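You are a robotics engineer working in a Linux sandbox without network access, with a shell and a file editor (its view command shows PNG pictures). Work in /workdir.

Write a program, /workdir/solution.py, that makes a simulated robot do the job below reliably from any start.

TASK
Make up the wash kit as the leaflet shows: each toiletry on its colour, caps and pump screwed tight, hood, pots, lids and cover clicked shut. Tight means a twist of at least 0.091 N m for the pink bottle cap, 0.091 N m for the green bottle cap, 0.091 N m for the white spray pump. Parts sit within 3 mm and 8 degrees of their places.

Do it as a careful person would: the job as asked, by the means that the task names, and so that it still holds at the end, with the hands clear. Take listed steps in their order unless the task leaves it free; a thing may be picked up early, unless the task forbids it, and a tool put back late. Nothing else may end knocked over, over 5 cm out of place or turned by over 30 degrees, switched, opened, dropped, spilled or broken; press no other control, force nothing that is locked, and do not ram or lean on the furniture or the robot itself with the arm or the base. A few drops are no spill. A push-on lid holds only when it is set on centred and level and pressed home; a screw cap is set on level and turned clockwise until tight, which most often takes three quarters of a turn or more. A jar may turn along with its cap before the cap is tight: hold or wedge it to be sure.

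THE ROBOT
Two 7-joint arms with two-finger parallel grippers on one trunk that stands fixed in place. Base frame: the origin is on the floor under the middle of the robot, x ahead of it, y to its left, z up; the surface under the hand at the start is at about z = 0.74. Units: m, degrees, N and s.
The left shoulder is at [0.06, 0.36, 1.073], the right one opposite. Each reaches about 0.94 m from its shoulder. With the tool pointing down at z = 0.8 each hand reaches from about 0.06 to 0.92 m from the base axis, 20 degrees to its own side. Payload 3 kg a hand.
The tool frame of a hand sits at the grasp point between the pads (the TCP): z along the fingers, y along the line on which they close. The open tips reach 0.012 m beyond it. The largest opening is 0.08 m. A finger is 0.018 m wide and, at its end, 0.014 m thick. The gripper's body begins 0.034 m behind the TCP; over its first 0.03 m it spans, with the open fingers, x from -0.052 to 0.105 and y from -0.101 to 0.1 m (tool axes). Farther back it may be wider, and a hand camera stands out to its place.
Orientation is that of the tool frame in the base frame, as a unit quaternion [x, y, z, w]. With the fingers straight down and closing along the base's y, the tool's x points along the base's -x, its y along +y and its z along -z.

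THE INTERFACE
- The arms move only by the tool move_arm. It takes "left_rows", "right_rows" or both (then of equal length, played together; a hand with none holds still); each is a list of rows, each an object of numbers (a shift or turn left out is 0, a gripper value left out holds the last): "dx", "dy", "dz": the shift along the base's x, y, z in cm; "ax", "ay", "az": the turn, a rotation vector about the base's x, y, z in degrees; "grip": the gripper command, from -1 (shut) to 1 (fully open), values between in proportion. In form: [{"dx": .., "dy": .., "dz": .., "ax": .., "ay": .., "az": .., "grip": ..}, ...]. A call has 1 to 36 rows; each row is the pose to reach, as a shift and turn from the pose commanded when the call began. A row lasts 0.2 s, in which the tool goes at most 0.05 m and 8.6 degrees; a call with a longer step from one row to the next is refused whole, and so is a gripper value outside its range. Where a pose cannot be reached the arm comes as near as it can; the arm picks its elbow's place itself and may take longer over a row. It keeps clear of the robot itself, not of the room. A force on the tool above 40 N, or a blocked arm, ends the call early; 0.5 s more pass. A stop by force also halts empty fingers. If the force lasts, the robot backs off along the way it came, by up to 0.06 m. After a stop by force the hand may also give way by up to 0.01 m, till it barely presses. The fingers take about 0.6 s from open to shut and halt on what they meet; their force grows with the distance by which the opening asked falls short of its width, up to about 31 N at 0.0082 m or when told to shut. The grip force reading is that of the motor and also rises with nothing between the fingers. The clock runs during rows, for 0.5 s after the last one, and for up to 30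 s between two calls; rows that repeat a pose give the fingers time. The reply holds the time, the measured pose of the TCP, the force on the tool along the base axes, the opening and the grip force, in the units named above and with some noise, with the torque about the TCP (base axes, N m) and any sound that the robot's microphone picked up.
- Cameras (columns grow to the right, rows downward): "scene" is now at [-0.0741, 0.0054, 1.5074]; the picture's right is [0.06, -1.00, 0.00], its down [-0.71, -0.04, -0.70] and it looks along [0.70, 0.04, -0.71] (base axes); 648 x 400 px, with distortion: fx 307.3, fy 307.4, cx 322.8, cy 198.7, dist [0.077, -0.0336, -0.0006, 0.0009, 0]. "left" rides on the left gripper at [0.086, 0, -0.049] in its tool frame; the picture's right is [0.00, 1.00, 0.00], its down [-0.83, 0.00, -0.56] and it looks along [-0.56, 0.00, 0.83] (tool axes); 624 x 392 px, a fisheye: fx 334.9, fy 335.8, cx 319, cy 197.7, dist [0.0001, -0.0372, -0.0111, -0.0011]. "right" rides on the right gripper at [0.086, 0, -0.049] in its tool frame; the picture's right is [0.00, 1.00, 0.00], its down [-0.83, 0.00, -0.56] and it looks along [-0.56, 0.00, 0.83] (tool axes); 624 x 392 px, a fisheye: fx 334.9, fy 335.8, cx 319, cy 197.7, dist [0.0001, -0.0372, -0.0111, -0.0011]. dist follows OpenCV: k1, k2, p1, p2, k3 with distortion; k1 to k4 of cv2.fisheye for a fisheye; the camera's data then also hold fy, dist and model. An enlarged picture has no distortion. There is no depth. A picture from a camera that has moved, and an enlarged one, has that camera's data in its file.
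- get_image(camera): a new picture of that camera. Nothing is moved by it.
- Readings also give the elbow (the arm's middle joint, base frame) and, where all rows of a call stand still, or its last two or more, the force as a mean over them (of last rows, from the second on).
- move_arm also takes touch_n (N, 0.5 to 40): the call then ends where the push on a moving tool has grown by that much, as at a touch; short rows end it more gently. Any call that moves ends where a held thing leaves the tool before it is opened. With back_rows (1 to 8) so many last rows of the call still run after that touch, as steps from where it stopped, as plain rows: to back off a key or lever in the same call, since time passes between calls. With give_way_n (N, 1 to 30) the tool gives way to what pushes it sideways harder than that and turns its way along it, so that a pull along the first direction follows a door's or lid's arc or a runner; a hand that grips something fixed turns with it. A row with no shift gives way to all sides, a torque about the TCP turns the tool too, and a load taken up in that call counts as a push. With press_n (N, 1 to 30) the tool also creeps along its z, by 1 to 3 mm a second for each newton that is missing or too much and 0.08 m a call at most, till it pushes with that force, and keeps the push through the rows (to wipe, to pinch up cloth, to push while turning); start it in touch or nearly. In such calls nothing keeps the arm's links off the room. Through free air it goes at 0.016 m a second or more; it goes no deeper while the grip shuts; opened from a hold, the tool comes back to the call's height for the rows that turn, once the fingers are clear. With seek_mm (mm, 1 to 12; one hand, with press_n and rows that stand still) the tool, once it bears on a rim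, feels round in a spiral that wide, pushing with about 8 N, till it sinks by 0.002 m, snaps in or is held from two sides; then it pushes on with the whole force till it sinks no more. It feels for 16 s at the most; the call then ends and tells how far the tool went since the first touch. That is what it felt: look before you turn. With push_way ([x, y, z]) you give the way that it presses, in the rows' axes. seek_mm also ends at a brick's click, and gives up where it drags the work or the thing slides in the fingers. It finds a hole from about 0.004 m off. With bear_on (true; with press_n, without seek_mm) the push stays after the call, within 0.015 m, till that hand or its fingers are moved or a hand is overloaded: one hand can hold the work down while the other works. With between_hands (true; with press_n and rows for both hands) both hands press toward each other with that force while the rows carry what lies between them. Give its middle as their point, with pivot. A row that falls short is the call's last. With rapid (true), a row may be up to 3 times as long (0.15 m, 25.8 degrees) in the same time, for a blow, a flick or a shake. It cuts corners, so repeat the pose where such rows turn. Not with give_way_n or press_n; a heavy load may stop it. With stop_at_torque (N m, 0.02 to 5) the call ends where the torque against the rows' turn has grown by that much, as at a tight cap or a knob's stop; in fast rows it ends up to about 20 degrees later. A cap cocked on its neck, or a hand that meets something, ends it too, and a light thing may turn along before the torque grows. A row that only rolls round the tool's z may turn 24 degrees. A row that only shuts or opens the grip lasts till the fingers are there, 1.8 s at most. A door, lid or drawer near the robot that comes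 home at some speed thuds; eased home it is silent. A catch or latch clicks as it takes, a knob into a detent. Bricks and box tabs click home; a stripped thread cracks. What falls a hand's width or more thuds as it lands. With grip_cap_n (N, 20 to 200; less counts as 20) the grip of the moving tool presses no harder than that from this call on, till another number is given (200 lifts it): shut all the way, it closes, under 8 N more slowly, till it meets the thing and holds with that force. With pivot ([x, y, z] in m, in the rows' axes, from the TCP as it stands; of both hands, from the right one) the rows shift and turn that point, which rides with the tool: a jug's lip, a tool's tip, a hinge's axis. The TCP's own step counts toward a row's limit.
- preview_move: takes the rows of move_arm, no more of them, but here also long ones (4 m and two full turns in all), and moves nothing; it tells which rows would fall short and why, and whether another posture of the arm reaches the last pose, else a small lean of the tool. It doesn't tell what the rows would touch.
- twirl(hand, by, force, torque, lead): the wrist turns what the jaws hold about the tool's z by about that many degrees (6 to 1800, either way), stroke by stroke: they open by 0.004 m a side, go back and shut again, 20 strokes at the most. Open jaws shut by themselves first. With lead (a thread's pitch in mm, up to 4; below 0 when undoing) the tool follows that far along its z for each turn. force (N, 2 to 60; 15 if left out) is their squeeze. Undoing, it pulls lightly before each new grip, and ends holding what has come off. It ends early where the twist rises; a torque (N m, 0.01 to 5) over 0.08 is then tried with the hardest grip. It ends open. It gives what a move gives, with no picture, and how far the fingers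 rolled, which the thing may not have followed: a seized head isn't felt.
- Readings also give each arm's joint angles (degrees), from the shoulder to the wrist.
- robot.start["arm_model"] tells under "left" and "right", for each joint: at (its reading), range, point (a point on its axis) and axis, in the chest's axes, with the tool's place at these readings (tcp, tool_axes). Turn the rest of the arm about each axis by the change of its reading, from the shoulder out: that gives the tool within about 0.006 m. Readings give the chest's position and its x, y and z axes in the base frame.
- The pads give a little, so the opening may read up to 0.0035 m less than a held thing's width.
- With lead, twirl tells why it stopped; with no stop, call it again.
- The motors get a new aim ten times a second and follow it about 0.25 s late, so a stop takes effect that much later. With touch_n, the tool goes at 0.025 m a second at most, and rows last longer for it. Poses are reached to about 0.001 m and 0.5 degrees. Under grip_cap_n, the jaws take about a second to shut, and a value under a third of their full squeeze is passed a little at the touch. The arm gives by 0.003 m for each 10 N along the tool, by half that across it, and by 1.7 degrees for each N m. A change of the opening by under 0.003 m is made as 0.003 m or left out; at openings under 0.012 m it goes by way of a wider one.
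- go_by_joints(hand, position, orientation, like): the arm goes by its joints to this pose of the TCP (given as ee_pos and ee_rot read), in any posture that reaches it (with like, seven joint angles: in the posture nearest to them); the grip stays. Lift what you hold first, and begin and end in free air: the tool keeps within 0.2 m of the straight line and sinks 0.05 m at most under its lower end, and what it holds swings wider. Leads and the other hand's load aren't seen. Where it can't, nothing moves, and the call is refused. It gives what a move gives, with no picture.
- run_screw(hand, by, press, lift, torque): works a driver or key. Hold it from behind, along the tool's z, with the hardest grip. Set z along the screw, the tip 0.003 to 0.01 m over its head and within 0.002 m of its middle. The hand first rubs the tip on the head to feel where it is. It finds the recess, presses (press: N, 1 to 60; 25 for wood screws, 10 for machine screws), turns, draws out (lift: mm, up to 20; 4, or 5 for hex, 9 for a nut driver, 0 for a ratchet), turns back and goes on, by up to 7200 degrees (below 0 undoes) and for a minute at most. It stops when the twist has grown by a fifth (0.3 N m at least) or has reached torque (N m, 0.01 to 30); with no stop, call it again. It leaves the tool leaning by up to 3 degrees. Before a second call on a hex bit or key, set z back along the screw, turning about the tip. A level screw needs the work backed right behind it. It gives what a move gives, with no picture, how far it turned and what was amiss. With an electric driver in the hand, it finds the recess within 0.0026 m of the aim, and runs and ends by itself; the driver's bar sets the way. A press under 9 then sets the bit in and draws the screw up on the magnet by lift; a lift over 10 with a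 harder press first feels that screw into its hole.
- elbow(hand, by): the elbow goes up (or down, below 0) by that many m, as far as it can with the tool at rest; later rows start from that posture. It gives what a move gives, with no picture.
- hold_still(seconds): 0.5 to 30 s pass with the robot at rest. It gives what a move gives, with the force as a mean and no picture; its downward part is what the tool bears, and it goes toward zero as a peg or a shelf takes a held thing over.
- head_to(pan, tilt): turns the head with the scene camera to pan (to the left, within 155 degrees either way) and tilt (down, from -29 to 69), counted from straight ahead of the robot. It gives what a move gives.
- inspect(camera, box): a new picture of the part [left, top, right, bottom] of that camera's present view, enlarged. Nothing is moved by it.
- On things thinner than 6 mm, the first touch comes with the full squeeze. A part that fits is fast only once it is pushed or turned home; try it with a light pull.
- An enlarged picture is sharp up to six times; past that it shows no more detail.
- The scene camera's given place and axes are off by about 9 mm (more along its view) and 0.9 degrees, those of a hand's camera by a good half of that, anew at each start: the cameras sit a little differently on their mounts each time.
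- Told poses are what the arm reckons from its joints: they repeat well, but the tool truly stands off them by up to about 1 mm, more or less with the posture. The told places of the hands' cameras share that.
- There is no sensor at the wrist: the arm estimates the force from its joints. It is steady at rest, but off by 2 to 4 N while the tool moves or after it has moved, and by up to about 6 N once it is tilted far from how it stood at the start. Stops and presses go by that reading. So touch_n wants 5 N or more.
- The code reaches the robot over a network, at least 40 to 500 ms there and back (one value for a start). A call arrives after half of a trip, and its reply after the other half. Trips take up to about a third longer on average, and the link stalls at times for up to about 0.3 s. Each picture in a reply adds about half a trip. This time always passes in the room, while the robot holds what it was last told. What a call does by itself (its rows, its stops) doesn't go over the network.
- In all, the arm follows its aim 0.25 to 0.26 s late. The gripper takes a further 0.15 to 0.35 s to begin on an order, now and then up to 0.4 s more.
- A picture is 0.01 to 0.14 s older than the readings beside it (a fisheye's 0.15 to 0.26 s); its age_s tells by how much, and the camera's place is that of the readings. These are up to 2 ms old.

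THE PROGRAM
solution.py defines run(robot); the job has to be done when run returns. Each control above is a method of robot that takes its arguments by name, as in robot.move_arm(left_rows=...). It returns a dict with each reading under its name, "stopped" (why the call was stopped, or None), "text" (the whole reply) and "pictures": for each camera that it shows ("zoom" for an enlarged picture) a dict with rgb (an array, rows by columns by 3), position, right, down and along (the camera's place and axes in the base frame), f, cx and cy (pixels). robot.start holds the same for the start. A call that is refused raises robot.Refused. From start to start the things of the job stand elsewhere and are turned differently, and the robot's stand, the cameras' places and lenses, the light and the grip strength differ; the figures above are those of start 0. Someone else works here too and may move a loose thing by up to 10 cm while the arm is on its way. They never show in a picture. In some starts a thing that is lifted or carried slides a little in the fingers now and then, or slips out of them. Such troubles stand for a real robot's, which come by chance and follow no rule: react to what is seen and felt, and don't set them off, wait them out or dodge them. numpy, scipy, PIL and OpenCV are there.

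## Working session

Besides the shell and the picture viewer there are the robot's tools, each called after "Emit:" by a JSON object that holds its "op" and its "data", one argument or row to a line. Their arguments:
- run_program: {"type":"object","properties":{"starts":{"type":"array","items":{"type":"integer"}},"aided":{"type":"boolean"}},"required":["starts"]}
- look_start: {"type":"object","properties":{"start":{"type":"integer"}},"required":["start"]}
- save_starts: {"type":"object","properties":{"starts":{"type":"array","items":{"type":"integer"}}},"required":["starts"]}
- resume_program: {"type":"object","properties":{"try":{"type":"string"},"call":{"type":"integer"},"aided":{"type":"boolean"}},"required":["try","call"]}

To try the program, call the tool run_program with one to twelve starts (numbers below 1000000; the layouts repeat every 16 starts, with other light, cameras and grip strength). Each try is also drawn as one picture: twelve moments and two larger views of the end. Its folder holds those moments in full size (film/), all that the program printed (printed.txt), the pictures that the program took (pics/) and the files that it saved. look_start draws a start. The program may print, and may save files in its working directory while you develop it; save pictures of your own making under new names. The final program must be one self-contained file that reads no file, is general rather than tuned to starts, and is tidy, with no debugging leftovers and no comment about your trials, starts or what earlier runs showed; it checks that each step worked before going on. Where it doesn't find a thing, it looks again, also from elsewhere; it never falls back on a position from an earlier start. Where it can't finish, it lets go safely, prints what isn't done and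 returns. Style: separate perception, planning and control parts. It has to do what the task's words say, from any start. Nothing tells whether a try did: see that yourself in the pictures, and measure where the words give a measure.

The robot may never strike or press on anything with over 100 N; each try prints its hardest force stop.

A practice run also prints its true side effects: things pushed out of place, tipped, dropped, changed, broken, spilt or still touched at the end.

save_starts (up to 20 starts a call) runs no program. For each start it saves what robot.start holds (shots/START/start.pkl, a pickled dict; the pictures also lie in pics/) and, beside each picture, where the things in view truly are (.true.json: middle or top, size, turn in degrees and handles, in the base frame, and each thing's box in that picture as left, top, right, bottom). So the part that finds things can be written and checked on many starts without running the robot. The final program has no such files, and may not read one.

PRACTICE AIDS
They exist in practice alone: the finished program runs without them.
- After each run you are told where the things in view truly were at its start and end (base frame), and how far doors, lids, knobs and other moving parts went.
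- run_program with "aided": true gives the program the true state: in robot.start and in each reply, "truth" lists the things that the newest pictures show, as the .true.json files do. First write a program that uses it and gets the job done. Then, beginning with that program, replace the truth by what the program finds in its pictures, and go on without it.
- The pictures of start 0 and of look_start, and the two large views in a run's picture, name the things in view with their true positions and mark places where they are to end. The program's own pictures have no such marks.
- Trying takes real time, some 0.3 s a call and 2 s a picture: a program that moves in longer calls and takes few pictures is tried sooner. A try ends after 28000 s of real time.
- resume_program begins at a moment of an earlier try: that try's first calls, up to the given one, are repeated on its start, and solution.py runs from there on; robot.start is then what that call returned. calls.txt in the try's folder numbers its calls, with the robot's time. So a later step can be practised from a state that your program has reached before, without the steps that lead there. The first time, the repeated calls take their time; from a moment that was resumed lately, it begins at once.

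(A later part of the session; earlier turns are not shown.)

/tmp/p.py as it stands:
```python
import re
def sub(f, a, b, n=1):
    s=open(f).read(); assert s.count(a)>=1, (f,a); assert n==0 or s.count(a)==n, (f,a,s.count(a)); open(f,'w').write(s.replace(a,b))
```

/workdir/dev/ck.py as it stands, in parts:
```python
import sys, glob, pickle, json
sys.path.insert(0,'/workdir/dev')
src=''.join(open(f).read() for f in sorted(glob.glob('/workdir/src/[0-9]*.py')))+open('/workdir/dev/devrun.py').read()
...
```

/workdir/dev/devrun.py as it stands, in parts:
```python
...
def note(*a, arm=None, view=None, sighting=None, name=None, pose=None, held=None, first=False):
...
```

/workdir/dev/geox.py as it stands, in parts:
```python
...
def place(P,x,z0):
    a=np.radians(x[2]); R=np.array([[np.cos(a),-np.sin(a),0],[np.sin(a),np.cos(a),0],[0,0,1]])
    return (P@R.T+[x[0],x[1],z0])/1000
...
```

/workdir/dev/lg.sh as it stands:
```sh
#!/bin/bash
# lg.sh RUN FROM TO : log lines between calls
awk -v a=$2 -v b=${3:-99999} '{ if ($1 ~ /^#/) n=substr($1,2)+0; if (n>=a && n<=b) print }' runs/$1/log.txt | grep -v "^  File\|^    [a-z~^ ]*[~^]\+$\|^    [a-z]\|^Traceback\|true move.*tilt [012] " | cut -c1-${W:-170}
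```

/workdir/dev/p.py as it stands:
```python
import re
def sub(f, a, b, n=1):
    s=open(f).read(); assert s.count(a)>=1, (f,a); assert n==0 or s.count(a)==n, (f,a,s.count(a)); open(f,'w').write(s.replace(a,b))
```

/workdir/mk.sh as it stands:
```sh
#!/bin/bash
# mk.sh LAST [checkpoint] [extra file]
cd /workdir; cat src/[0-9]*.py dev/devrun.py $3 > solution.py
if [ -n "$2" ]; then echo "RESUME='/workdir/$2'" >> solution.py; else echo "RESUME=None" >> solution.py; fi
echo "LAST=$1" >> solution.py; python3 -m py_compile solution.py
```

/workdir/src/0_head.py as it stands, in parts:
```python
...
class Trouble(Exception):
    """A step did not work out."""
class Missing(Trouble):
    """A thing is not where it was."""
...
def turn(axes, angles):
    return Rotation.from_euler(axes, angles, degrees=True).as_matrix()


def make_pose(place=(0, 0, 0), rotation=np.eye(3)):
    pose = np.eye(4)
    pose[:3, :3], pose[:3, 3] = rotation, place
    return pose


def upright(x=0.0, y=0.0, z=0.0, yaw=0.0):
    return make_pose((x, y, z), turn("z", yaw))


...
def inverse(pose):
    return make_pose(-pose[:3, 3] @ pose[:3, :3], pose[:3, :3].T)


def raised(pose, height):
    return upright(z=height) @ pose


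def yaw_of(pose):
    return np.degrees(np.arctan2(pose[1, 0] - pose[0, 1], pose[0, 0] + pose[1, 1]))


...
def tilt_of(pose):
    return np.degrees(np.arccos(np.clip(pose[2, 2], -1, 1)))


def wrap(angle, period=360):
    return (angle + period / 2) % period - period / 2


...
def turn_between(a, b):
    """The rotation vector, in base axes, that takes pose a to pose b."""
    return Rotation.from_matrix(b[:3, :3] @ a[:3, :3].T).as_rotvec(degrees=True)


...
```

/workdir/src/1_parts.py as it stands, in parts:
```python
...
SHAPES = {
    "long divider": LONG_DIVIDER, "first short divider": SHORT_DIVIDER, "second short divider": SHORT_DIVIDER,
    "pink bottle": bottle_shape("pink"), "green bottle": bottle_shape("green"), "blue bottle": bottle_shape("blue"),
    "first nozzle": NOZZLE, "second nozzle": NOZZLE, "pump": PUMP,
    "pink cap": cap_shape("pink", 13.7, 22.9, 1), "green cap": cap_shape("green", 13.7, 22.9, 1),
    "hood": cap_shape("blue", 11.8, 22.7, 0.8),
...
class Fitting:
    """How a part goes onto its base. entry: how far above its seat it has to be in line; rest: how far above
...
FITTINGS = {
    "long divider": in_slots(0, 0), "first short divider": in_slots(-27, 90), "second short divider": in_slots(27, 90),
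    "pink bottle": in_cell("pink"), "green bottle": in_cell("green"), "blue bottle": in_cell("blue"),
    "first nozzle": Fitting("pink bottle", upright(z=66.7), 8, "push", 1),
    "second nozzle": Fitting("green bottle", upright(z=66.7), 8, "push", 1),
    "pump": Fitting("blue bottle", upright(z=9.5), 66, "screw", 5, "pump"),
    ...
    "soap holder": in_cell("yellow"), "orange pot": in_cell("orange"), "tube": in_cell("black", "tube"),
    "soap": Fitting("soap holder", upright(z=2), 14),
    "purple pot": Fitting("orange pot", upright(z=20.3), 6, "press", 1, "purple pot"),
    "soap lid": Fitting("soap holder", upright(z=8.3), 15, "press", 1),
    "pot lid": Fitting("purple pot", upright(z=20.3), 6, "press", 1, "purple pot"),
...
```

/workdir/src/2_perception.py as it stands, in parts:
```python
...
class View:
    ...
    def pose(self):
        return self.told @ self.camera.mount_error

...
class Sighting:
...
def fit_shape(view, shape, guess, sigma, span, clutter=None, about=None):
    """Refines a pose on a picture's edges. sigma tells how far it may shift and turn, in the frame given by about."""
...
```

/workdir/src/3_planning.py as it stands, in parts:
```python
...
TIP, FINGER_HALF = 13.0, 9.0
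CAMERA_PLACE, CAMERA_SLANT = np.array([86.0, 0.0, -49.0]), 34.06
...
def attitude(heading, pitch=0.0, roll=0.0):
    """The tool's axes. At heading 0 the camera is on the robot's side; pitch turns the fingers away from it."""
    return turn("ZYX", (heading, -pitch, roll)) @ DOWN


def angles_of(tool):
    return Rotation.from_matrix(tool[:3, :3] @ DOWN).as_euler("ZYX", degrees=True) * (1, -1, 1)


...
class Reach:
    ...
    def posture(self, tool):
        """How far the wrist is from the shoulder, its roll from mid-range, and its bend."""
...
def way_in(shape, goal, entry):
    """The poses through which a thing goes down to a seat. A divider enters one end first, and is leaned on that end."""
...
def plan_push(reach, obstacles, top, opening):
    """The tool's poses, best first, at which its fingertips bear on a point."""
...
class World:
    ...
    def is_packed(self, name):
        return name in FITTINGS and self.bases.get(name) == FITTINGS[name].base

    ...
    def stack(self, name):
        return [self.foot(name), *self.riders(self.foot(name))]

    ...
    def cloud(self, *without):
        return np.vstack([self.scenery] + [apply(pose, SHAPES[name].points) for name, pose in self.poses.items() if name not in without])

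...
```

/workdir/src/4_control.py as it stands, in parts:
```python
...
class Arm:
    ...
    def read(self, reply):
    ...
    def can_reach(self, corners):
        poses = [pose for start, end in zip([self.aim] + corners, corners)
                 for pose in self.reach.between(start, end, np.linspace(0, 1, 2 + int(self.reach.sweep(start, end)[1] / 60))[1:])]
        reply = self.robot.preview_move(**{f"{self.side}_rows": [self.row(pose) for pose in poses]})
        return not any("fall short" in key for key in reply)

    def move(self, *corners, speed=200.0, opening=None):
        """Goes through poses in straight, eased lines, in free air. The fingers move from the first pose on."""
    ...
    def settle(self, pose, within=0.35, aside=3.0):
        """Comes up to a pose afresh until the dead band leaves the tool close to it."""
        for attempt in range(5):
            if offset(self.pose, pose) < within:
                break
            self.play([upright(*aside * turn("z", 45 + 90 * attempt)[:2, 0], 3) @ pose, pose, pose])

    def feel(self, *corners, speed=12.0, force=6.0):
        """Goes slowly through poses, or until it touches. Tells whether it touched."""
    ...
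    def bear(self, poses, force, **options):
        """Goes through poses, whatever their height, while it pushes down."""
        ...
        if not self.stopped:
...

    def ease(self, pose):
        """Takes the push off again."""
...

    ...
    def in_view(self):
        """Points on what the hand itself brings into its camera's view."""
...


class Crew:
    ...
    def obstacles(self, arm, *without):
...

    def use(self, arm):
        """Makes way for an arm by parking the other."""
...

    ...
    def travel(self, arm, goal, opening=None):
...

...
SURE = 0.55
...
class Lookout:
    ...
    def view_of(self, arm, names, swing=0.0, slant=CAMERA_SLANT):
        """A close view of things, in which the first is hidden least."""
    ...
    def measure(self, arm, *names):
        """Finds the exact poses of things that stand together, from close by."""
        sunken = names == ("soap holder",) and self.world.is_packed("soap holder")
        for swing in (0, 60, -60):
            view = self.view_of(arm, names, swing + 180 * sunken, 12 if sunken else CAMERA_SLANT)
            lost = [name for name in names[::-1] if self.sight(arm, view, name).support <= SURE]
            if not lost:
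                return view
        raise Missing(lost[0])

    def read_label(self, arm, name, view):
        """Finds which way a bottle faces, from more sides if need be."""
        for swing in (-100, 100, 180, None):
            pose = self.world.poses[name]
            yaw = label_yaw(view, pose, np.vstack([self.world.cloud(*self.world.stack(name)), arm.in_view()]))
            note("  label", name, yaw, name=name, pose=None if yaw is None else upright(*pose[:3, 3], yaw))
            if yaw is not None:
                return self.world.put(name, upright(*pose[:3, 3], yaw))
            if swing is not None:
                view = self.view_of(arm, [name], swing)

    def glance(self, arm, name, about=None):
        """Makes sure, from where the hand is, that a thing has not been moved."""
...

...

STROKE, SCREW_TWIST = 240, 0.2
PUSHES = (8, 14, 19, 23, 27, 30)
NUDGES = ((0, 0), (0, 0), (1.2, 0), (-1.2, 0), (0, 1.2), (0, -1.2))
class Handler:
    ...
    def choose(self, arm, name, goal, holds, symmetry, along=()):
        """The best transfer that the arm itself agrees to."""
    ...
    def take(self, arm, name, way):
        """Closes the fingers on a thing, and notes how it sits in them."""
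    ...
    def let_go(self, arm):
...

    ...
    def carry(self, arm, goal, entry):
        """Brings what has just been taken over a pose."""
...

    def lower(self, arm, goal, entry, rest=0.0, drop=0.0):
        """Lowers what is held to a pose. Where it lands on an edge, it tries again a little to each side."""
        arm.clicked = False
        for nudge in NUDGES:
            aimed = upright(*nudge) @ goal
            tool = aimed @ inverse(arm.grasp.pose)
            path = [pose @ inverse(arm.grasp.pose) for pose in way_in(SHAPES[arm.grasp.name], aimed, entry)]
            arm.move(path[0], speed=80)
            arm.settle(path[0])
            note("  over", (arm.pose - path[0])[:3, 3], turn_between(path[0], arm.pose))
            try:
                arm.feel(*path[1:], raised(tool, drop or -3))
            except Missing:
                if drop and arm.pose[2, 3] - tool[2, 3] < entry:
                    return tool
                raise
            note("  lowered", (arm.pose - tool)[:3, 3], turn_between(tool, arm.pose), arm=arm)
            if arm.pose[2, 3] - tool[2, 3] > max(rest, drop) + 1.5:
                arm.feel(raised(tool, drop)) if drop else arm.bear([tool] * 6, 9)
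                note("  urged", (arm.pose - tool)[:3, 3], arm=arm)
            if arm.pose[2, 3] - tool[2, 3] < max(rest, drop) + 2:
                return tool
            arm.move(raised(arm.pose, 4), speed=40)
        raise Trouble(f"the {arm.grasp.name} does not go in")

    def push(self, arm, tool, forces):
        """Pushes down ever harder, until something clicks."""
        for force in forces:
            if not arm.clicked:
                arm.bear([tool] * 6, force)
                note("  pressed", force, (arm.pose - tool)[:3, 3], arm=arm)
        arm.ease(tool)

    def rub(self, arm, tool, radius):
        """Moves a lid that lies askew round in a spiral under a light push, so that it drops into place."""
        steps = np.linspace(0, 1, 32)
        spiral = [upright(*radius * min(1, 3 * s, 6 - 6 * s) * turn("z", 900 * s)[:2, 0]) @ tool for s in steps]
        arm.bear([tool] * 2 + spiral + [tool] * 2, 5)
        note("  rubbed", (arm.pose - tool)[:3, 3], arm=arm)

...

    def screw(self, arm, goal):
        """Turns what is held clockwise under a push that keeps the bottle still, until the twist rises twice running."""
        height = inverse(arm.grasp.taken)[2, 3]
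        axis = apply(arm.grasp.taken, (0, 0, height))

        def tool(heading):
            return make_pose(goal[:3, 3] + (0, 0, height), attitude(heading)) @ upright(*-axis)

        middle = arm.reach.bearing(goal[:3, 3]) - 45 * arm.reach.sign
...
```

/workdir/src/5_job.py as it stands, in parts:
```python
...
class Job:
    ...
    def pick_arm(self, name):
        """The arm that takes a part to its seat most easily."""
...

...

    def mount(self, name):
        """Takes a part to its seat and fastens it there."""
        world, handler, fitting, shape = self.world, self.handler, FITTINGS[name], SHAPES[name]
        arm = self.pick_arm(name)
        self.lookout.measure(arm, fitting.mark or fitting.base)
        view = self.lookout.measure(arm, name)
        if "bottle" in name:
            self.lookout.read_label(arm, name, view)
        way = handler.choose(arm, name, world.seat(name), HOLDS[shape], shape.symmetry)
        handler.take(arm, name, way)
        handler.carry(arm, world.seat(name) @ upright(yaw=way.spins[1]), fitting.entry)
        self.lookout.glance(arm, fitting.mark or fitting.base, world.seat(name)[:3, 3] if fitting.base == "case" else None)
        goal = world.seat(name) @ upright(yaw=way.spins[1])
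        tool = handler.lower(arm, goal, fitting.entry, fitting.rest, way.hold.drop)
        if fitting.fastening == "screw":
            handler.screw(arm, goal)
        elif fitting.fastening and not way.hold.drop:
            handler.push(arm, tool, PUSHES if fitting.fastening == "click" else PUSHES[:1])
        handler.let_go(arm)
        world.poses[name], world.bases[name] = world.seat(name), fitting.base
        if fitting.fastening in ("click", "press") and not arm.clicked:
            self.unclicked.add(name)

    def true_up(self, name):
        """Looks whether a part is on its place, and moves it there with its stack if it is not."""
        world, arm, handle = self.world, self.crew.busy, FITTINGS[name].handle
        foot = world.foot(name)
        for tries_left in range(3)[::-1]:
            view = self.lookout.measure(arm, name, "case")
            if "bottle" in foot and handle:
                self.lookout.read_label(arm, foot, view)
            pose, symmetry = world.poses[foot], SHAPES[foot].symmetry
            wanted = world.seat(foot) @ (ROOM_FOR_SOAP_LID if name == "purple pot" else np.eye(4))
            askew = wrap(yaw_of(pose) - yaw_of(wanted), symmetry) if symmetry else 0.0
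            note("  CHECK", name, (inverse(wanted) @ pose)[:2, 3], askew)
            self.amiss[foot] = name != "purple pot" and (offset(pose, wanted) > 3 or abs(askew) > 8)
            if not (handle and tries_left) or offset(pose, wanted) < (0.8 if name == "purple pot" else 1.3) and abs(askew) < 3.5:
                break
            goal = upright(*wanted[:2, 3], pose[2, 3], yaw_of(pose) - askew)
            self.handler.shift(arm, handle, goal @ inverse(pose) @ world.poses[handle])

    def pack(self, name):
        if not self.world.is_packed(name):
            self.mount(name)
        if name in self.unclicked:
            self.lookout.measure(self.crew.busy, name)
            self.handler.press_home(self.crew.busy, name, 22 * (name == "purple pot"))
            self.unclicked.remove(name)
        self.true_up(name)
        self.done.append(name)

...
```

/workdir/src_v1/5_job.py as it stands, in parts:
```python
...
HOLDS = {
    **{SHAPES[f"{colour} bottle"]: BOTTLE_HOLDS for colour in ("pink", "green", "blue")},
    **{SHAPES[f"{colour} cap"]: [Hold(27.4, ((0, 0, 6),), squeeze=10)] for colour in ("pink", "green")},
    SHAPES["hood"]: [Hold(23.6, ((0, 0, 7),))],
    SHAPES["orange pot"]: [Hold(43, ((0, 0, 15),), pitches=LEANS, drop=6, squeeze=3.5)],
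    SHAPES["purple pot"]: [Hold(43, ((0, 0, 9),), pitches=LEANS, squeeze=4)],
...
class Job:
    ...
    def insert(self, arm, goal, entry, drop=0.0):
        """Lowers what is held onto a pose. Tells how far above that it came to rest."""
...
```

View /workdir/pics/m.png

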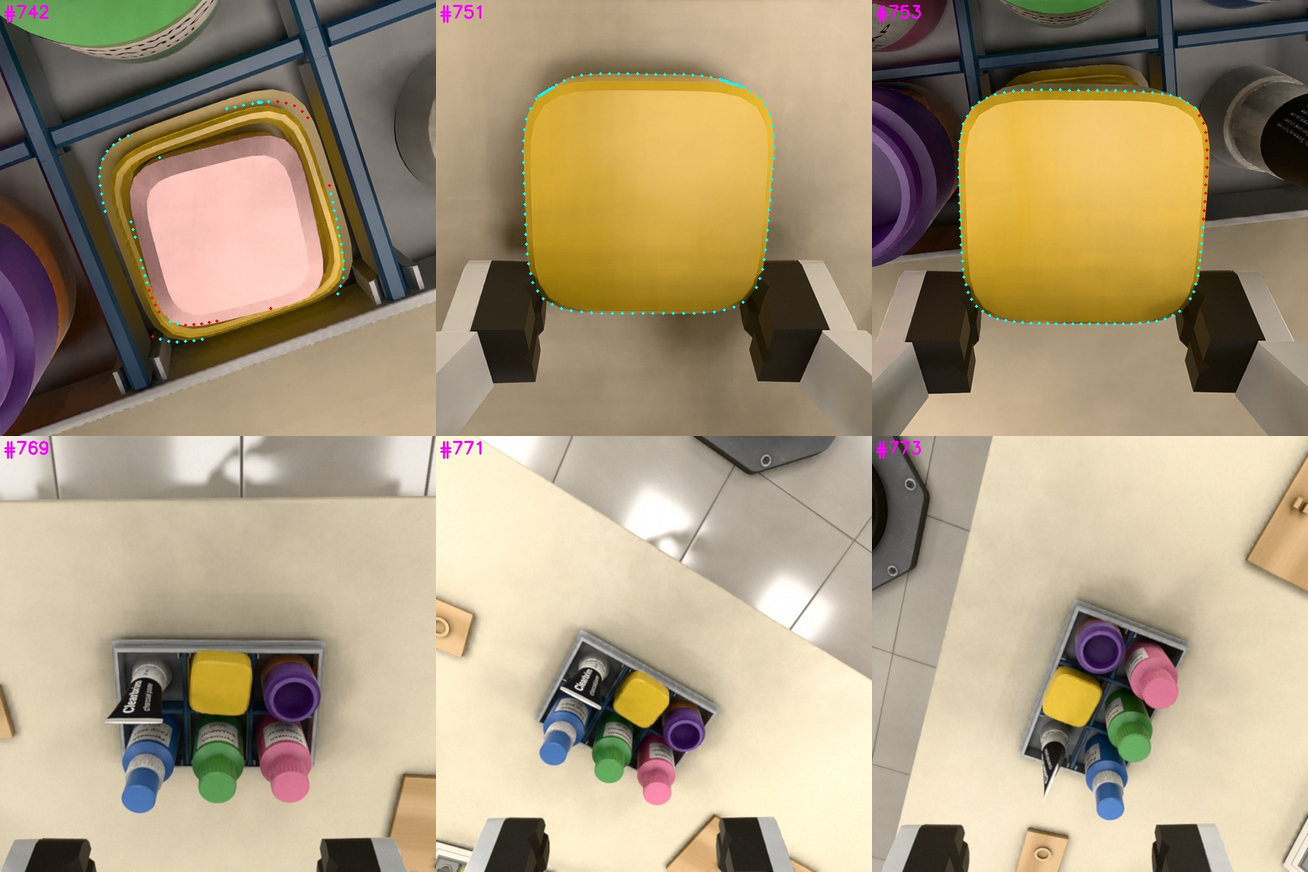

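```bash
cd /workdir; cat > /tmp/e.py <<'E'
import sys; sys.path.insert(0,'/workdir/dev')
from p import sub
def between(f,a,b,new):
    s=open(f).read(); i=s.index(a); j=s.index(b,i) if b else len(s); open(f,'w').write(s[:i]+new+s[j:])
f='src/1_parts.py'
sub(f,'Fitting("soap holder", upright(z=2), 14)','Fitting("soap holder", upright(z=2), 14, mark="case")')
sub(f,'15, "press", 1),','15, "press", 1, mark="case"),')
f='src/4_control.py'
sub(f,'''        sunken = names == ("soap holder",) and self.world.is_packed("soap holder")
        for swing in (0, 60, -60):
            view = self.view_of(arm, names, swing + 180 * sunken, 12 if sunken else CAMERA_SLANT)
''','''        for swing in (0, 60, -60):
            view = self.view_of(arm, names, swing)
''')
sub(f,'''    def read_label(self''','''    def lie_of(self, arm, name):
        """How a lid lies that has been let go above its seat."""
        for swing in (0, 60, -60):
            view = self.view_of(arm, [name], swing, 15)
            clutter = np.vstack([self.world.cloud("cover", *self.world.stack(name)), arm.in_view()])
            sighting = Sighting(raised(self.world.seat(name), 5), 0)
            for span in (7, 3):
                sighting = fit_shape(view, SHAPES[name], sighting.pose, (5, 5, 5, 3, 3, 8), span, clutter)
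            note("  lies", name, sighting.support, inverse(self.world.seat(name)) @ sighting.pose, tilt_of(sighting.pose), view=view, sighting=sighting)
            if sighting.support > SURE:
                return sighting.pose
        raise Missing(name)

    def read_label(self''')
between(f,'    def lower(self','    def push(self','''    def lower(self, arm, goal, entry, rest=0.0, drop=0.0):
        """Lowers what is held to a pose. Where it lands on an edge, it tries again a little to each side."""
        arm.clicked = False
        for nudge in NUDGES:
            aimed = upright(*nudge) @ goal
            tool = aimed @ inverse(arm.grasp.pose)
            path = [pose @ inverse(arm.grasp.pose) for pose in way_in(SHAPES[arm.grasp.name], aimed, entry)]
            arm.move(path[0], speed=80)
            arm.settle(path[0])
            note("  over", (arm.pose - path[0])[:3, 3], turn_between(path[0], arm.pose))
            arm.feel(*path[1:], raised(tool, drop or -3))
            note("  lowered", (arm.pose - tool)[:3, 3], turn_between(tool, arm.pose), arm=arm)
            if arm.pose[2, 3] - tool[2, 3] > max(rest, drop) + 1.5:
                arm.feel(raised(tool, drop)) if drop else arm.bear([tool] * 6, 9)
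                note("  urged", (arm.pose - tool)[:3, 3], arm=arm)
            if arm.pose[2, 3] - tool[2, 3] < max(rest, drop) + 2:
                return tool
            arm.move(raised(arm.pose, 4), speed=40)
        raise Trouble(f"the {arm.grasp.name} does not go in")

''')
between(f,'    def rub(self','    def screw(self','''    def rub(self, arm, start, end, radius):
        """Draws a lid that lies askew along under a light push, and then round in a spiral, so that it drops into place."""
        arm.bear([start] * 2 + arm.reach.between(start, end, np.linspace(0, 1, 8)), 5)
        if arm.pose[2, 3] - end[2, 3] > ASKEW:
            circles = [radius * min(1, 3 * s, 6 - 6 * s) * turn("z", 900 * s)[:2, 0] for s in np.linspace(0, 1, 34)]
            arm.bear([upright(*shift) @ end for shift in circles] + [end] * 2, 5)
        note("  rubbed", (arm.pose - end)[:3, 3], arm=arm)

    def press_home(self, arm, name, lying, opening):
        """Presses on the top of a part with the fingertips."""
        seat, top = self.world.seat(name), upright(z=SHAPES[name].height)
        askew = wrap(yaw_of(lying) - yaw_of(seat), SHAPES[name].period) if SHAPES[name].period else 0
        start = upright(*(lying @ top)[:3, 3], yaw_of(seat) + askew)
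        for tool in plan_push(arm.reach, self.crew.obstacles(arm, *self.world.stack(name)), (seat @ top)[:3, 3], opening):
            if arm.can_reach([raised(tool, 60), tool]):
                note("  push", angles_of(tool))
                home = tool @ upright(y=-arm.centre)
                tool = start @ inverse(seat @ top) @ home
                self.crew.travel(arm, raised(tool, 18), opening)
                arm.feel(raised(tool, home[2, 3] - tool[2, 3] - 2))
                note("  touched", (arm.pose - home)[:3, 3], arm=arm)
                if arm.pose[2, 3] - home[2, 3] > ASKEW:
                    self.rub(arm, tool, home, 3)
                    tool = home
                seated = arm.pose[2, 3] - home[2, 3] < ASKEW
                self.push(arm, tool, PUSHES if seated else PUSHES[:1])
                if arm.clicked or arm.pose[2, 3] - home[2, 3] < 1:
                    return
                raise Trouble(f"the {name} does not click shut")
        raise Trouble(f"there is no way to press the {name}")

''')
sub(f,'STROKE, SCREW_TWIST = 240, 0.2','STROKE, SCREW_TWIST, ASKEW = 240, 0.2, 3.0')
f='src/5_job.py'
between(f,'    def mount(self','    def true_up','''    def mount(self, name):
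        """Takes a part to its seat and fastens it there."""
        world, handler, fitting, shape = self.world, self.handler, FITTINGS[name], SHAPES[name]
        arm, mark = self.pick_arm(name), fitting.mark or fitting.base
        self.lookout.measure(arm, mark)
        view = self.lookout.measure(arm, name)
        if "bottle" in name:
            self.lookout.read_label(arm, name, view)
        way = handler.choose(arm, name, world.seat(name), HOLDS[shape], shape.symmetry)
        handler.take(arm, name, way)
        handler.carry(arm, world.seat(name) @ upright(yaw=way.spins[1]), fitting.entry)
        self.lookout.glance(arm, mark, world.seat(name)[:3, 3] if mark == "case" else None)
        goal = world.seat(name) @ upright(yaw=way.spins[1])
        try:
            tool = handler.lower(arm, goal, fitting.entry, fitting.rest, way.hold.drop)
        except Missing:
            if not way.hold.drop:
                raise
        if fitting.fastening == "screw":
            handler.screw(arm, goal)
        elif fitting.fastening and not way.hold.drop:
            handler.push(arm, tool, PUSHES if fitting.fastening == "click" else PUSHES[:1])
        handler.let_go(arm)
        world.poses[name], world.bases[name] = world.seat(name), fitting.base
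        if fitting.fastening in ("click", "press") and not arm.clicked:
            self.unclicked.add(name)

    def click_shut(self, name):
        arm = self.crew.busy
        self.lookout.measure(arm, FITTINGS[name].mark or name)
        lying = self.lookout.lie_of(arm, name) if FITTINGS[name].mark else self.world.seat(name)
        self.handler.press_home(arm, name, lying, 22 * (name == "purple pot"))
        self.unclicked.remove(name)

''')
sub(f,'''            self.lookout.measure(self.crew.busy, name)
            self.handler.press_home(self.crew.busy, name, 22 * (name == "purple pot"))
            self.unclicked.remove(name)
''','''            self.click_shut(name)
''')
E
python3 /tmp/e.py; ./mk.sh 99 runs/035_start5/ck20.pkl
```

```text
(no output)
```

Emit:
{"op": "resume_program", "data": {
  "try": "runs/035_start5",
  "call": 739,
  "aided": true
}}

```text
start 5: the program ran to its end; ended at 1406 s after 176 calls; force stops 0; side effects: none; picture: runs/037_start5/film.png
truly, at the start (base frame, m): grey wash case middle [0.754, 0.005, 0.752], turned -94.0 degrees; long divider middle [0.854, 0.261, 0.757], turned -94.0 degrees; short divider middle [0.814, 0.264, 0.757], turned -94.0 degrees; short divider middle [0.774, 0.266, 0.757], turned -94.0 degrees; pink travel bottle middle [0.638, 0.065, 0.777], turned -109.0 degrees; white bottle nozzle middle [0.684, -0.207, 0.756], turned -85.0 degrees; green travel bottle middle [0.706, 0.239, 0.777], turned -96.0 degrees; white bottle nozzle middle [0.689, -0.265, 0.756], turned -85.0 degrees; blue spray bottle middle [0.691, 0.332, 0.777], turned -96.0 degrees; orange cream pot middle [0.669, 0.157, 0.753], turned -104.0 degrees; yellow soap holder middle [0.591, 0.235, 0.748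], turned -97.0 degrees; small soap cake middle [0.579, 0.325, 0.75], turned -73.0 degrees; small black tube middle [0.657, 0.463, 0.784], turned -43.0 degrees; pink bottle cap middle [0.553, -0.251, 0.752], turned -105.0 degrees; green bottle cap middle [0.638, -0.038, 0.752], turned -87.0 degrees; white spray pump middle [0.696, -0.343, 0.795], turned -85.0 degrees
truly, at the end (base frame, m): grey wash case middle [0.675, 0.004, 0.752], turned -91.0 degrees; long divider middle [0.675, 0.005, 0.753], turned -91.0 degrees; short divider middle [0.675, 0.032, 0.753], turned -1.0 degrees; short divider middle [0.674, -0.022, 0.753], turned -1.0 degrees; pink travel bottle middle [0.703, 0.057, 0.781], turned -92.0 degrees; green travel bottle middle [0.702, 0.004, 0.781], turned -90.0 degrees; blue spray bottle middle [0.701, -0.05, 0.781], turned -90.0 degrees; orange cream pot middle [0.648, 0.061, 0.757], turned 88.0 degrees; yellow soap holder middle [0.647, 0.005, 0.752], turned -93.0 degrees; small soap cake middle [0.647, 0.006, 0.758], turned -8.0 degrees; small black tube middle [0.648, -0.047, 0.788], turned -91.0 degrees; pink bottle cap middle [0.703, 0.057, 0.819], turned -91.0 degrees; green bottle cap middle [0.702, 0.004, 0.819], turned -71.0 degrees; white spray pump middle [0.701, -0.05, 0.796], turned -55.0 degrees; blue spray hood middle [0.701, -0.05, 0.834], turned -51.0 degrees; purple cream pot middle [0.648, 0.061, 0.777], turned -140.0 degrees
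amiss [] left []
```

```bash
cd /workdir; W=150 dev/lg.sh 037_start5 0 | grep -v "search\|identified" | head -130
```

```text
#742   saw case (673.4 3.6 737.9 y-90.8) 0.99 moved [-0.2 1.0 -0.1] 0.29 ERR [-0.6 0.6] 0
#744   saw soap lid (782.2 -183.9 738.6 y-56.3) 1.00 moved [0.6 0.3 0.6] 0.28
      preview #745 right hand would fall short: row 6, 7 (row 6: joint 7 at its end (1 is at the shoulder); short by 0.037 m and 52.0 degrees; another
      preview #746 right hand would fall short: row 6, 7 (row 6: joint 7 at its end (1 is at the shoulder); short by 0.037 m and 52.0 degrees; another
      preview #747 right hand would fall short: row 6, 7 (row 6: joint 7 at its end (1 is at the shoulder); short by 0.04 m and 55.0 degrees; another 
      preview #748 right hand would fall short: row 6, 7 (row 6: joint 7 at its end (1 is at the shoulder); short by 0.04 m and 55.0 degrees; another 
#748 TROUBLE there is no way to take the soap lid | w47.7 f[0.7 -0.8 0.3] 
#750   saw soap lid (781.7 -183.6 738.1 y-56.2) 1.00 moved [-0.5 0.3 0.1] 0.03
#751   plan soap lid right 2.46 take [-56.2 -15.0 0.0] put [33.8 -15.0 0.0] at [-19.3 0.0 22.2] drop 0
#753   saw soap lid (781.8 -183.3 738.5 y-56.2) 1.00 moved [0.1 0.3 0.4] 0.08
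#756   took soap lid error [0.1 -0.2 0.1] 20.20 | w43.7 f[1.2 -0.6 1.2] 
#757   in hand soap lid 1.00 [-0.5 0.1 -0.2] [0.1 -0.0 -0.1]
#759   carried soap lid 0.99 0.99 [-0.0 -0.0 0.1] [0.1 0.1 -0.2]
#760   over [-0.1 -0.1 -0.1] [0.1 0.1 0.1]
#761   lowered [0.5 0.2 0.9] [0.1 0.1 0.1] | w43.7 f[3.0 -1.9 1.5] touch
#764   saw case (674.3 3.5 738.4 y-90.7) 1.00 moved [0.9 -0.1 0.4] 0.11 ERR [0.3 0.5] 0
#766   saw soap lid (551.1 -219.6 738.5 y34.3) 1.00 moved [1.1 0.4 0.5] 0.50
#767   plan soap lid right 18.91 take [124.3 15.0 0.0] put [-5.9 15.0 0.0] at [-24.7 0.0 22.2] drop 5
#769   saw soap lid (551.7 -220.4 738.4 y34.3) 1.00 moved [0.6 -0.8 0.3] 0.09
      stopped #772 stopped in row 1 (right hand): the held thing left the tool; the commanded pose is now the measured one
#772   took soap lid error [-0.4 -0.4 0.2] 34.00 | w42.5 f[1.4 0.1 1.9] 
#773   in hand soap lid 1.00 [-0.7 0.4 0.2] [0.0 0.1 -0.1]
#775   carried soap lid 0.99 1.00 [0.0 -0.2 -0.0] [0.0 -0.2 -0.1]
#776   saw case (673.7 3.5 737.9 y-90.7) 1.00 moved [-0.6 0.0 -0.1] -0.03 ERR [-0.3 0.5] 0
#781   over [0.3 0.1 -0.1] [0.2 0.0 0.1]
#782   lowered [0.5 0.3 6.2] [0.3 0.0 0.1] | w42.5 f[1.9 -1.2 3.6] 
#785   saw case (673.9 4.0 738.1 y-91.0) 1.00 moved [0.2 0.4 0.1] -0.24 ERR [-0.1 -0.0] 0
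#787   lies soap lid 0.87 (0.3 -2.9 4.2 y1.3) 6.63
#788   push [150.0 -35.0 0.0]
#790   touched [0.2 0.5 0.1] | w0.0 f[2.7 -2.4 5.3] 
#791   pressed 8 [-0.4 0.2 -4.1] | w0.0 f[3.8 -2.5 7.7] 
#792   pressed 14 [-0.2 1.0 -4.7] | w0.0 f[3.1 -2.4 13.2] 
#793   pressed 19 [-0.5 1.4 -4.9] | w0.0 f[4.1 -2.7 18.4] 
      #794 heard: snap
#794   pressed 23 [-0.2 1.4 -6.0] | w0.0 f[3.2 -2.7 22.2] 
#798   saw case (673.6 4.0 738.0 y-90.9) 0.99 moved [-0.3 0.0 0.0] 0.06 ERR [-0.4 -0.0] 0
#798   saw soap lid (645.6 5.0 750.6 y-94.6) 1.00 moved [-1.6 0.5 0.3] 1.48
#798   CHECK soap lid [-0.6 -1.0] -3.69
== step 20 done; resume ck21 at call 798; t 1238 cpu 6
#800   saw purple pot (650.5 62.3 762.4 y-90.9) 0.99 moved [0.4 1.3 0.0] 0.00 ERR [-1.5 0.3] 
#802   saw pot lid (694.7 -435.7 738.0 y-90.0) 0.87 moved [-0.4 1.0 -0.0] -0.00
#803   plan pot lid right 0.50 take [30.0 -0.0 0.0] put [14.1 -0.0 0.0] at [0.0 0.0 15.5] drop 0.00
#805   saw pot lid (694.7 -436.0 738.5 y-90.0) 0.86 moved [-0.0 -0.4 0.5] 0.00
#808   took pot lid error [-0.2 0.4 -0.4] 20.50 | w42.5 f[4.5 0.2 2.5] 
#809   in hand pot lid 0.85 [-0.1 0.0 -0.0] [0.0 -0.4 0.0]
#811   carried pot lid 0.88 0.87 [0.0 -0.1 -0.1] [0.1 0.4 0.0]
#812   saw purple pot (650.5 61.9 762.3 y-90.9) 0.98 moved [-0.0 -0.4 0.0] 0.00 ERR [-1.5 -0.1] 
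#814   over [-0.3 -0.1 0.0] [-0.1 -0.2 -0.2]
#815   lowered [0.0 0.2 1.3] [-0.1 -0.2 -0.2] | w42.5 f[1.7 -0.2 2.3] touch
#816   pressed 8 [-0.4 -0.1 1.1] | w42.5 f[1.6 0.8 8.2] 
#821   saw pot lid (650.9 61.5 783.2 y-90.9) 0.97 moved [0.5 -0.4 0.6] 0.00
#822   push [30.0 -0.0 0.0]
#824   touched [0.3 -0.1 1.2] | w0.0 f[2.1 -0.9 2.5] touch
#825   pressed 8 [0.0 0.1 1.0] | w0.0 f[2.2 -0.8 8.1] 
#826   pressed 14 [0.3 0.5 0.9] | w0.0 f[2.1 -1.6 14.2] 
#827   pressed 19 [0.7 0.4 0.7] | w0.0 f[1.3 -1.4 18.6] 
      #828 heard: snap
#828   pressed 23 [0.3 0.4 -0.0] | w0.0 f[0.9 -1.7 23.8] 
#832   saw case (673.5 4.1 738.0 y-90.9) 1.00 moved [-0.1 0.1 0.0] -0.02 ERR [-0.5 0.1] 0
#832   saw pot lid (650.7 61.8 782.5 y-90.9) 0.96 moved [-0.2 0.2 -0.2] -0.00
#832   CHECK pot lid [-3.3 3.2] 0.00
#833   plan purple pot right 1.99 take [134.1 -15.0 -0.0] put [134.1 -15.0 0.0] at [0.2 0.2 23.9] drop 0.00
#835   saw purple pot (650.6 60.9 762.4 y-90.9) 1.00 moved [-0.1 -0.9 0.1] -0.00 ERR [-0.4 -0.1] 
#838   took purple pot error [0.4 -0.8 -0.6] 17.70 | w42.8 f[1.6 -1.2 0.6] 
#839   in hand purple pot 1.00 [0.5 0.3 0.1] [-0.0 0.1 -0.0]
#841   shifted [0.2 0.1 -0.2] | w42.8 f[3.6 -0.2 0.2] 
#844   saw case (673.6 4.6 737.9 y-91.1) 0.99 moved [0.0 0.5 -0.1] -0.16 ERR [-1.4 0.6] -0
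#844   saw pot lid (648.1 60.5 782.5 y-91.1) 0.97 moved [0.5 1.4 -0.2] -0.00
#844   CHECK pot lid [-1.4 0.5] 0.00
#845   plan purple pot right 1.98 take [133.9 -15.0 0.0] put [133.9 -15.0 0.0] at [0.2 0.2 23.9] drop 0.00
#847   saw purple pot (648.1 59.6 762.4 y-91.1) 1.00 moved [0.0 -0.9 0.1] -0.00 ERR [-0.9 -0.4] 
#850   took purple pot error [-0.1 -0.0 -0.3] 17.40 | w42.8 f[1.5 -0.6 0.2] 
#851   in hand purple pot 0.97 [0.7 -0.0 0.1] [-0.0 0.2 -0.0]
#853   shifted [0.1 0.1 0.1] | w42.8 f[1.3 -1.6 0.8] touch
#856   saw case (673.7 4.5 738.0 y-91.1) 1.00 moved [0.2 -0.1 -0.0] -0.02 ERR [-1.3 0.5] -0
#856   saw pot lid (647.6 61.1 782.4 y-91.1) 0.97 moved [-0.2 2.1 -0.2] -0.00
#856   CHECK pot lid [-2.1 -0.2] 0.00
== step 21 done; resume ck22 at call 856; t 1324 cpu 4
#858   saw case (674.0 4.4 738.0 y-91.2) 1.00 moved [0.3 -0.1 -0.0] -0.06 ERR [-1.0 0.4] -0
#858   saw pink cap (701.7 57.0 805.1 y-91.8) 0.89 moved [0.2 0.0 0.1] -0.00 ERR [-0.3 -0.0] 
#858   label pink bottle -91.00 ERR [-0.3 -0.0] 2
#858   CHECK pink cap [0.9 -0.4] 0.17
== step 22 done; resume ck23 at call 858; t 1326 cpu 0
#860   saw case (673.8 4.4 738.0 y-91.2) 1.00 moved [-0.2 0.0 -0.0] -0.03 ERR [-1.2 0.4] -0
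#860   saw green cap (701.3 4.3 805.1 y-89.6) 0.89 moved [0.1 -0.1 0.0] 0.00 ERR [-0.7 0.3] 
#860   label green bottle -89.00 ERR [-0.7 0.3] 1
#860   CHECK green cap [-0.5 0.5] 2.21
== step 23 done; resume ck24 at call 860; t 1327 cpu 0
#862   saw case (673.8 4.4 738.0 y-91.1) 1.00 moved [0.1 -0.1 -0.0] 0.06 ERR [-1.2 0.4] -0
#862   saw hood (700.1 -49.8 819.8 y-90.7) 1.00 moved [-0.0 0.1 -0.1] -0.00 ERR [0.1 0.2] 
#862   label blue bottle -91.00 ERR [0.1 0.2] -1
#862   CHECK hood [-0.4 0.4] 0.15
== step 24 done; resume ck25 at call 862; t 1328 cpu 0
#864   saw case (673.8 4.5 738.1 y-91.1) 0.99 moved [-0.1 0.2 0.0] 0.02 ERR [-1.2 0.5] -0
#864   saw tube (645.8 -50.6 741.9 y-90.6) 1.00 moved [0.2 -0.0 -0.1] -0.98 ERR [-1.2 0.4] 0
#864   CHECK tube [1.6 0.1] 0.56
#865   plan tube right 0.61 take [89.4 -0.0 0.0] put [88.9 -0.0 0.0] at [0.0 0.0 96.0] drop 0.00
#867   saw tube (645.8 -51.7 742.0 y-90.8) 0.78 moved [-0.1 -1.1 -0.0] -0.21 ERR [-1.2 -0.7] 0
#870   took tube error [-0.0 -0.1 -0.4] 34.50 | w0.0 f[1.8 -1.2 2.8] 
#871   in hand tube 0.68 [0.1 0.0 -0.1] [0.0 0.1 -0.0]
#873   shifted [-0.1 0.1 0.1] | w0.0 f[2.1 -0.9 0.1] 
#876   saw case (673.9 4.8 738.0 y-91.1) 1.00 moved [0.1 0.3 -0.0] -0.01 ERR [-1.1 0.8] -0
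#876   saw tube (646.8 -47.4 741.9 y-90.5) 1.00 moved [1.0 1.3 -0.1] 0.61 ERR [-0.2 0.6] 0
#876   CHECK tube [-1.3 0.9] 0.61
#877   plan tube right 0.61 take [89.5 -0.0 0.0] put [88.9 -0.0 0.0] at [0.0 0.0 96.0] drop 0.00
#879   saw tube (646.7 -48.3 742.0 y-91.2) 0.78 moved [-0.1 -0.9 0.0] -0.68 ERR [-0.3 -0.3] -0
#882   took tube error [0.5 0.2 0.0] 35.40 | w0.0 f[3.0 0.0 2.9] 
#883   in hand tube 0.68 [0.6 0.0 -0.0] [0.0 0.1 -0.0]
#886   shifted [0.3 -0.2 0.5] | w0.0 f[1.9 -1.1 2.6] 
#889   saw case (673.8 4.7 738.0 y-91.1) 0.99 moved [-0.1 -0.1 -0.1] 0.01 ERR [-1.2 0.7] -0
#889   saw tube (646.8 -47.3 741.9 y-90.4) 1.00 moved [1.1 1.5 -0.1] 0.70 ERR [-1.2 0.7] 1
#889   CHECK tube [-1.5 1.0] 0.70
== step 25 done; resume ck26 at call 889; t 1361 cpu 1
#891   saw case (673.8 4.4 737.8 y-91.2) 1.00 moved [-0.0 -0.3 -0.2] -0.04 ERR [-1.2 0.4] -0
#893   saw cover (835.0 -334.0 738.3 y-88.2) 1.00 moved [0.2 0.5 0.2] -0.04
#894   plan cover right 0.89 take [91.8 -0.0 0.0] put [88.8 -0.0 0.0] at [0.0 0.0 113.5] drop 0.00
#896   saw cover (834.7 -334.6 737.9 y-88.3) 0.95 moved [-0.3 -0.6 -0.1] -0.09
#899   took cover error [0.1 -0.1 -0.3] 34.60 | w13.9 f[0.7 0.7 2.0] 
#900   in hand cover 0.96 [0.3 0.1 0.0] [-0.0 0.3 -0.1]
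#902   carried cover 0.92 0.95 [-0.1 0.0 -1.7] [-0.1 -0.2 0.0]
#903   saw case (673.6 4.4 738.6 y-91.2) 1.00 moved [-0.2 0.0 0.6] 0.00 ERR [-1.4 0.4] -0
#904   over [-0.2 0.1 -0.2] [0.3 -0.1 0.3]
#905   lowered [0.0 -0.1 0.7] [-0.2 -0.2 0.1] | w13.9 f[0.3 -1.2 2.0] touch
#906   pressed 8 [-0.4 0.1 0.5] | w13.9 f[0.6 -0.8 5.4] 
#907   pressed 14 [-0.4 0.2 0.2] | w13.9 f[1.3 0.2 11.5] 
      #908 heard: snap
#908   pressed 19 [-0.4 -0.2 -0.6] | w13.9 f[1.4 -0.7 16.7] 
#913   saw case (674.2 5.2 738.0 y-91.1) 0.98 moved [0.5 0.7 -0.1] 0.06 ERR [-0.8 1.2] -0
#913   saw cover (675.4 5.3 751.7 y-91.1) 1.00 moved [1.2 0.2 0.3] 0.03
#913   CHECK cover [-0.2 1.2] 0.03
```

View /workdir/runs/037_start5/film.png

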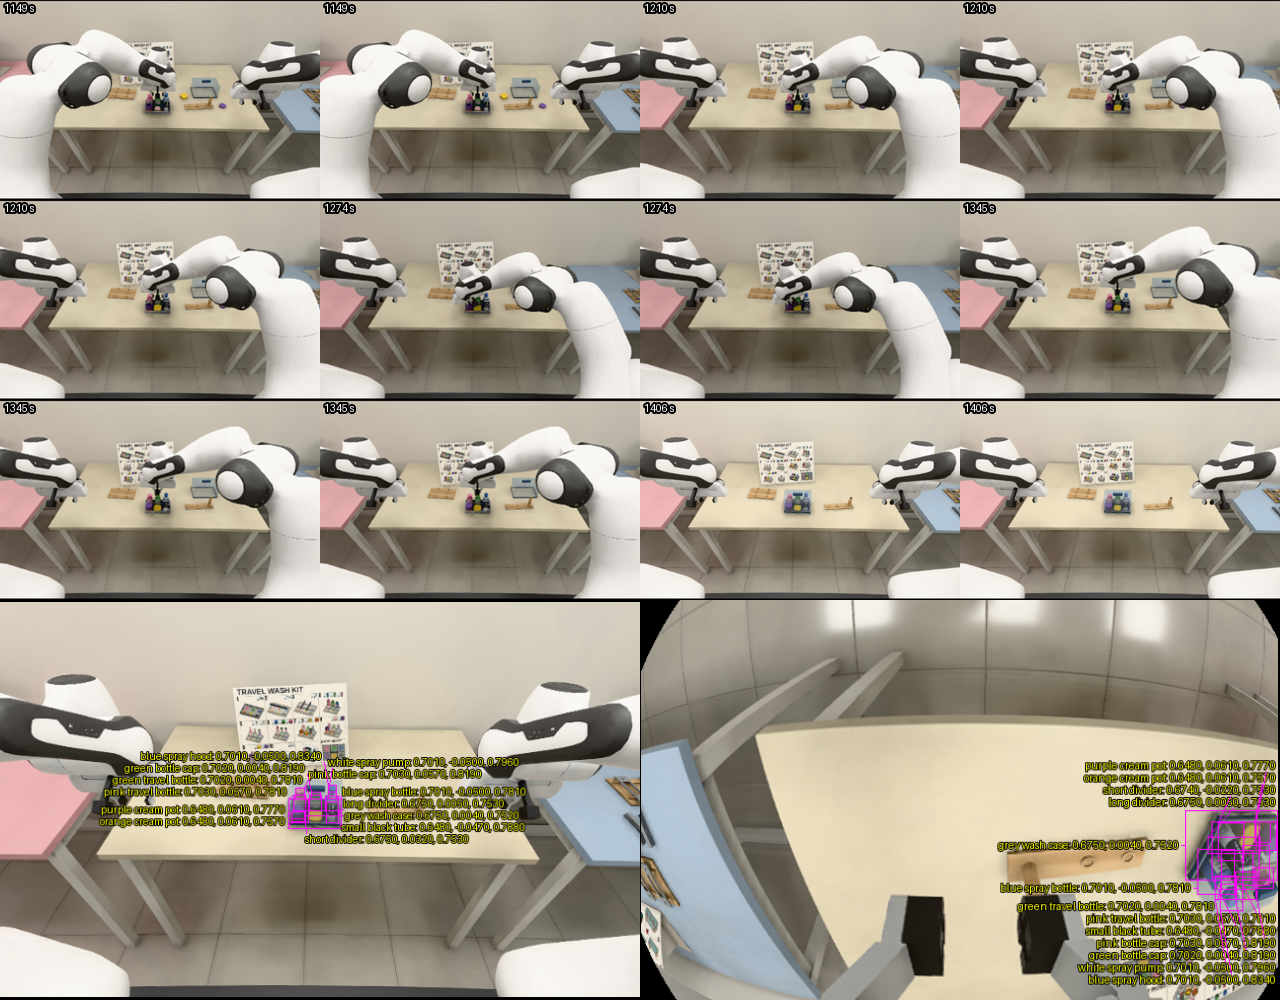

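```bash
cd /workdir; cat > /tmp/x.py <<'E'

def EXTRA(job):
    arm=job.crew.use(job.crew.right); w=job.world
    spot=np.array([560.,-170,arm.table])
    for opening,heading,pitch in [(0,30,0),(0,30,-15),(0,30,-25),(0,30,-35),(0,30,-45),(0,120,15),(0,120,35),(0,120,-35),(0,30,15),(44,30,0),(44,30,-15),(44,30,-35),(44,120,25)]:
        axes=attitude(heading,pitch); tool=make_pose(spot-axes@(FINGER_HALF*np.sign(pitch),0,TIP),axes)
        job.crew.travel(arm,raised(tool,8),opening)
        arm.feel(raised(tool,-14),speed=8)
        z=(arm.pose-tool)[2,3]
        arm.bear([tool]*6,15)
        note(opening,heading,pitch,'z',z,'pressed',(arm.pose-tool)[:3,3],turn_between(tool,arm.pose),'tcp above',arm.pose[2,3]-arm.table,np.array(arm.reply['right_joint angles']),np.array(arm.reach.posture(arm.pose)),arm=arm)
        arm.ease(tool); arm.move(raised(tool,30))
E
./mk.sh 0 runs/035_start5/ck20.pkl /tmp/x.py
```

```text
(no output)
```

Emit:
{"op": "resume_program", "data": {
  "try": "runs/035_start5",
  "call": 739
}}

```text
start 5: the program ran to its end; ended at 1287 s after 79 calls; force stops 0; side effects: none; picture: runs/038_start5/film.png
truly, at the start (base frame, m): grey wash case middle [0.754, 0.005, 0.752], turned -94.0 degrees; long divider middle [0.854, 0.261, 0.757], turned -94.0 degrees; short divider middle [0.814, 0.264, 0.757], turned -94.0 degrees; short divider middle [0.774, 0.266, 0.757], turned -94.0 degrees; pink travel bottle middle [0.638, 0.065, 0.777], turned -109.0 degrees; white bottle nozzle middle [0.684, -0.207, 0.756], turned -85.0 degrees; green travel bottle middle [0.706, 0.239, 0.777], turned -96.0 degrees; white bottle nozzle middle [0.689, -0.265, 0.756], turned -85.0 degrees; blue spray bottle middle [0.691, 0.332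, 0.777], turned -96.0 degrees; orange cream pot middle [0.669, 0.157, 0.753], turned -104.0 degrees; yellow soap holder middle [0.591, 0.235, 0.748], turned -97.0 degrees; small soap cake middle [0.579, 0.325, 0.75], turned -73.0 degrees; small black tube middle [0.657, 0.463, 0.784], turned -43.0 degrees; pink bottle cap middle [0.553, -0.251, 0.752], turned -105.0 degrees; green bottle cap middle [0.638, -0.038, 0.752], turned -87.0 degrees; white spray pump middle [0.696, -0.343, 0.795], turned -85.0 degrees
truly, at the end (base frame, m): grey wash case middle [0.674, 0.003, 0.752], turned -91.0 degrees; long divider middle [0.674, 0.004, 0.753], turned -91.0 degrees; short divider middle [0.674, 0.031, 0.753], turned -1.0 degrees; short divider middle [0.673, -0.023, 0.753], turned -1.0 degrees; pink travel bottle middle [0.702, 0.056, 0.781], turned -92.0 degrees; green travel bottle middle [0.702, 0.003, 0.781], turned -89.0 degrees; blue spray bottle middle [0.7, -0.051, 0.781], turned -90.0 degrees; orange cream pot middle [0.651, 0.061, 0.757], turned 89.0 degrees; yellow soap holder middle [0.647, 0.004, 0.752], turned -92.0 degrees; small soap cake middle [0.647, 0.004, 0.758], turned -7.0 degrees; small black tube middle [0.647, -0.052, 0.788], turned -91.0 degrees; pink bottle cap middle [0.702, 0.056, 0.819], turned -90.0 degrees; green bottle cap middle [0.702, 0.003, 0.819], turned -70.0 degrees; white spray pump middle [0.7, -0.051, 0.796], turned -55.0 degrees; blue spray hood middle [0.7, -0.051, 0.834], turned -51.0 degrees; purple cream pot middle [0.651, 0.061, 0.777], turned -139.0 degrees
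```

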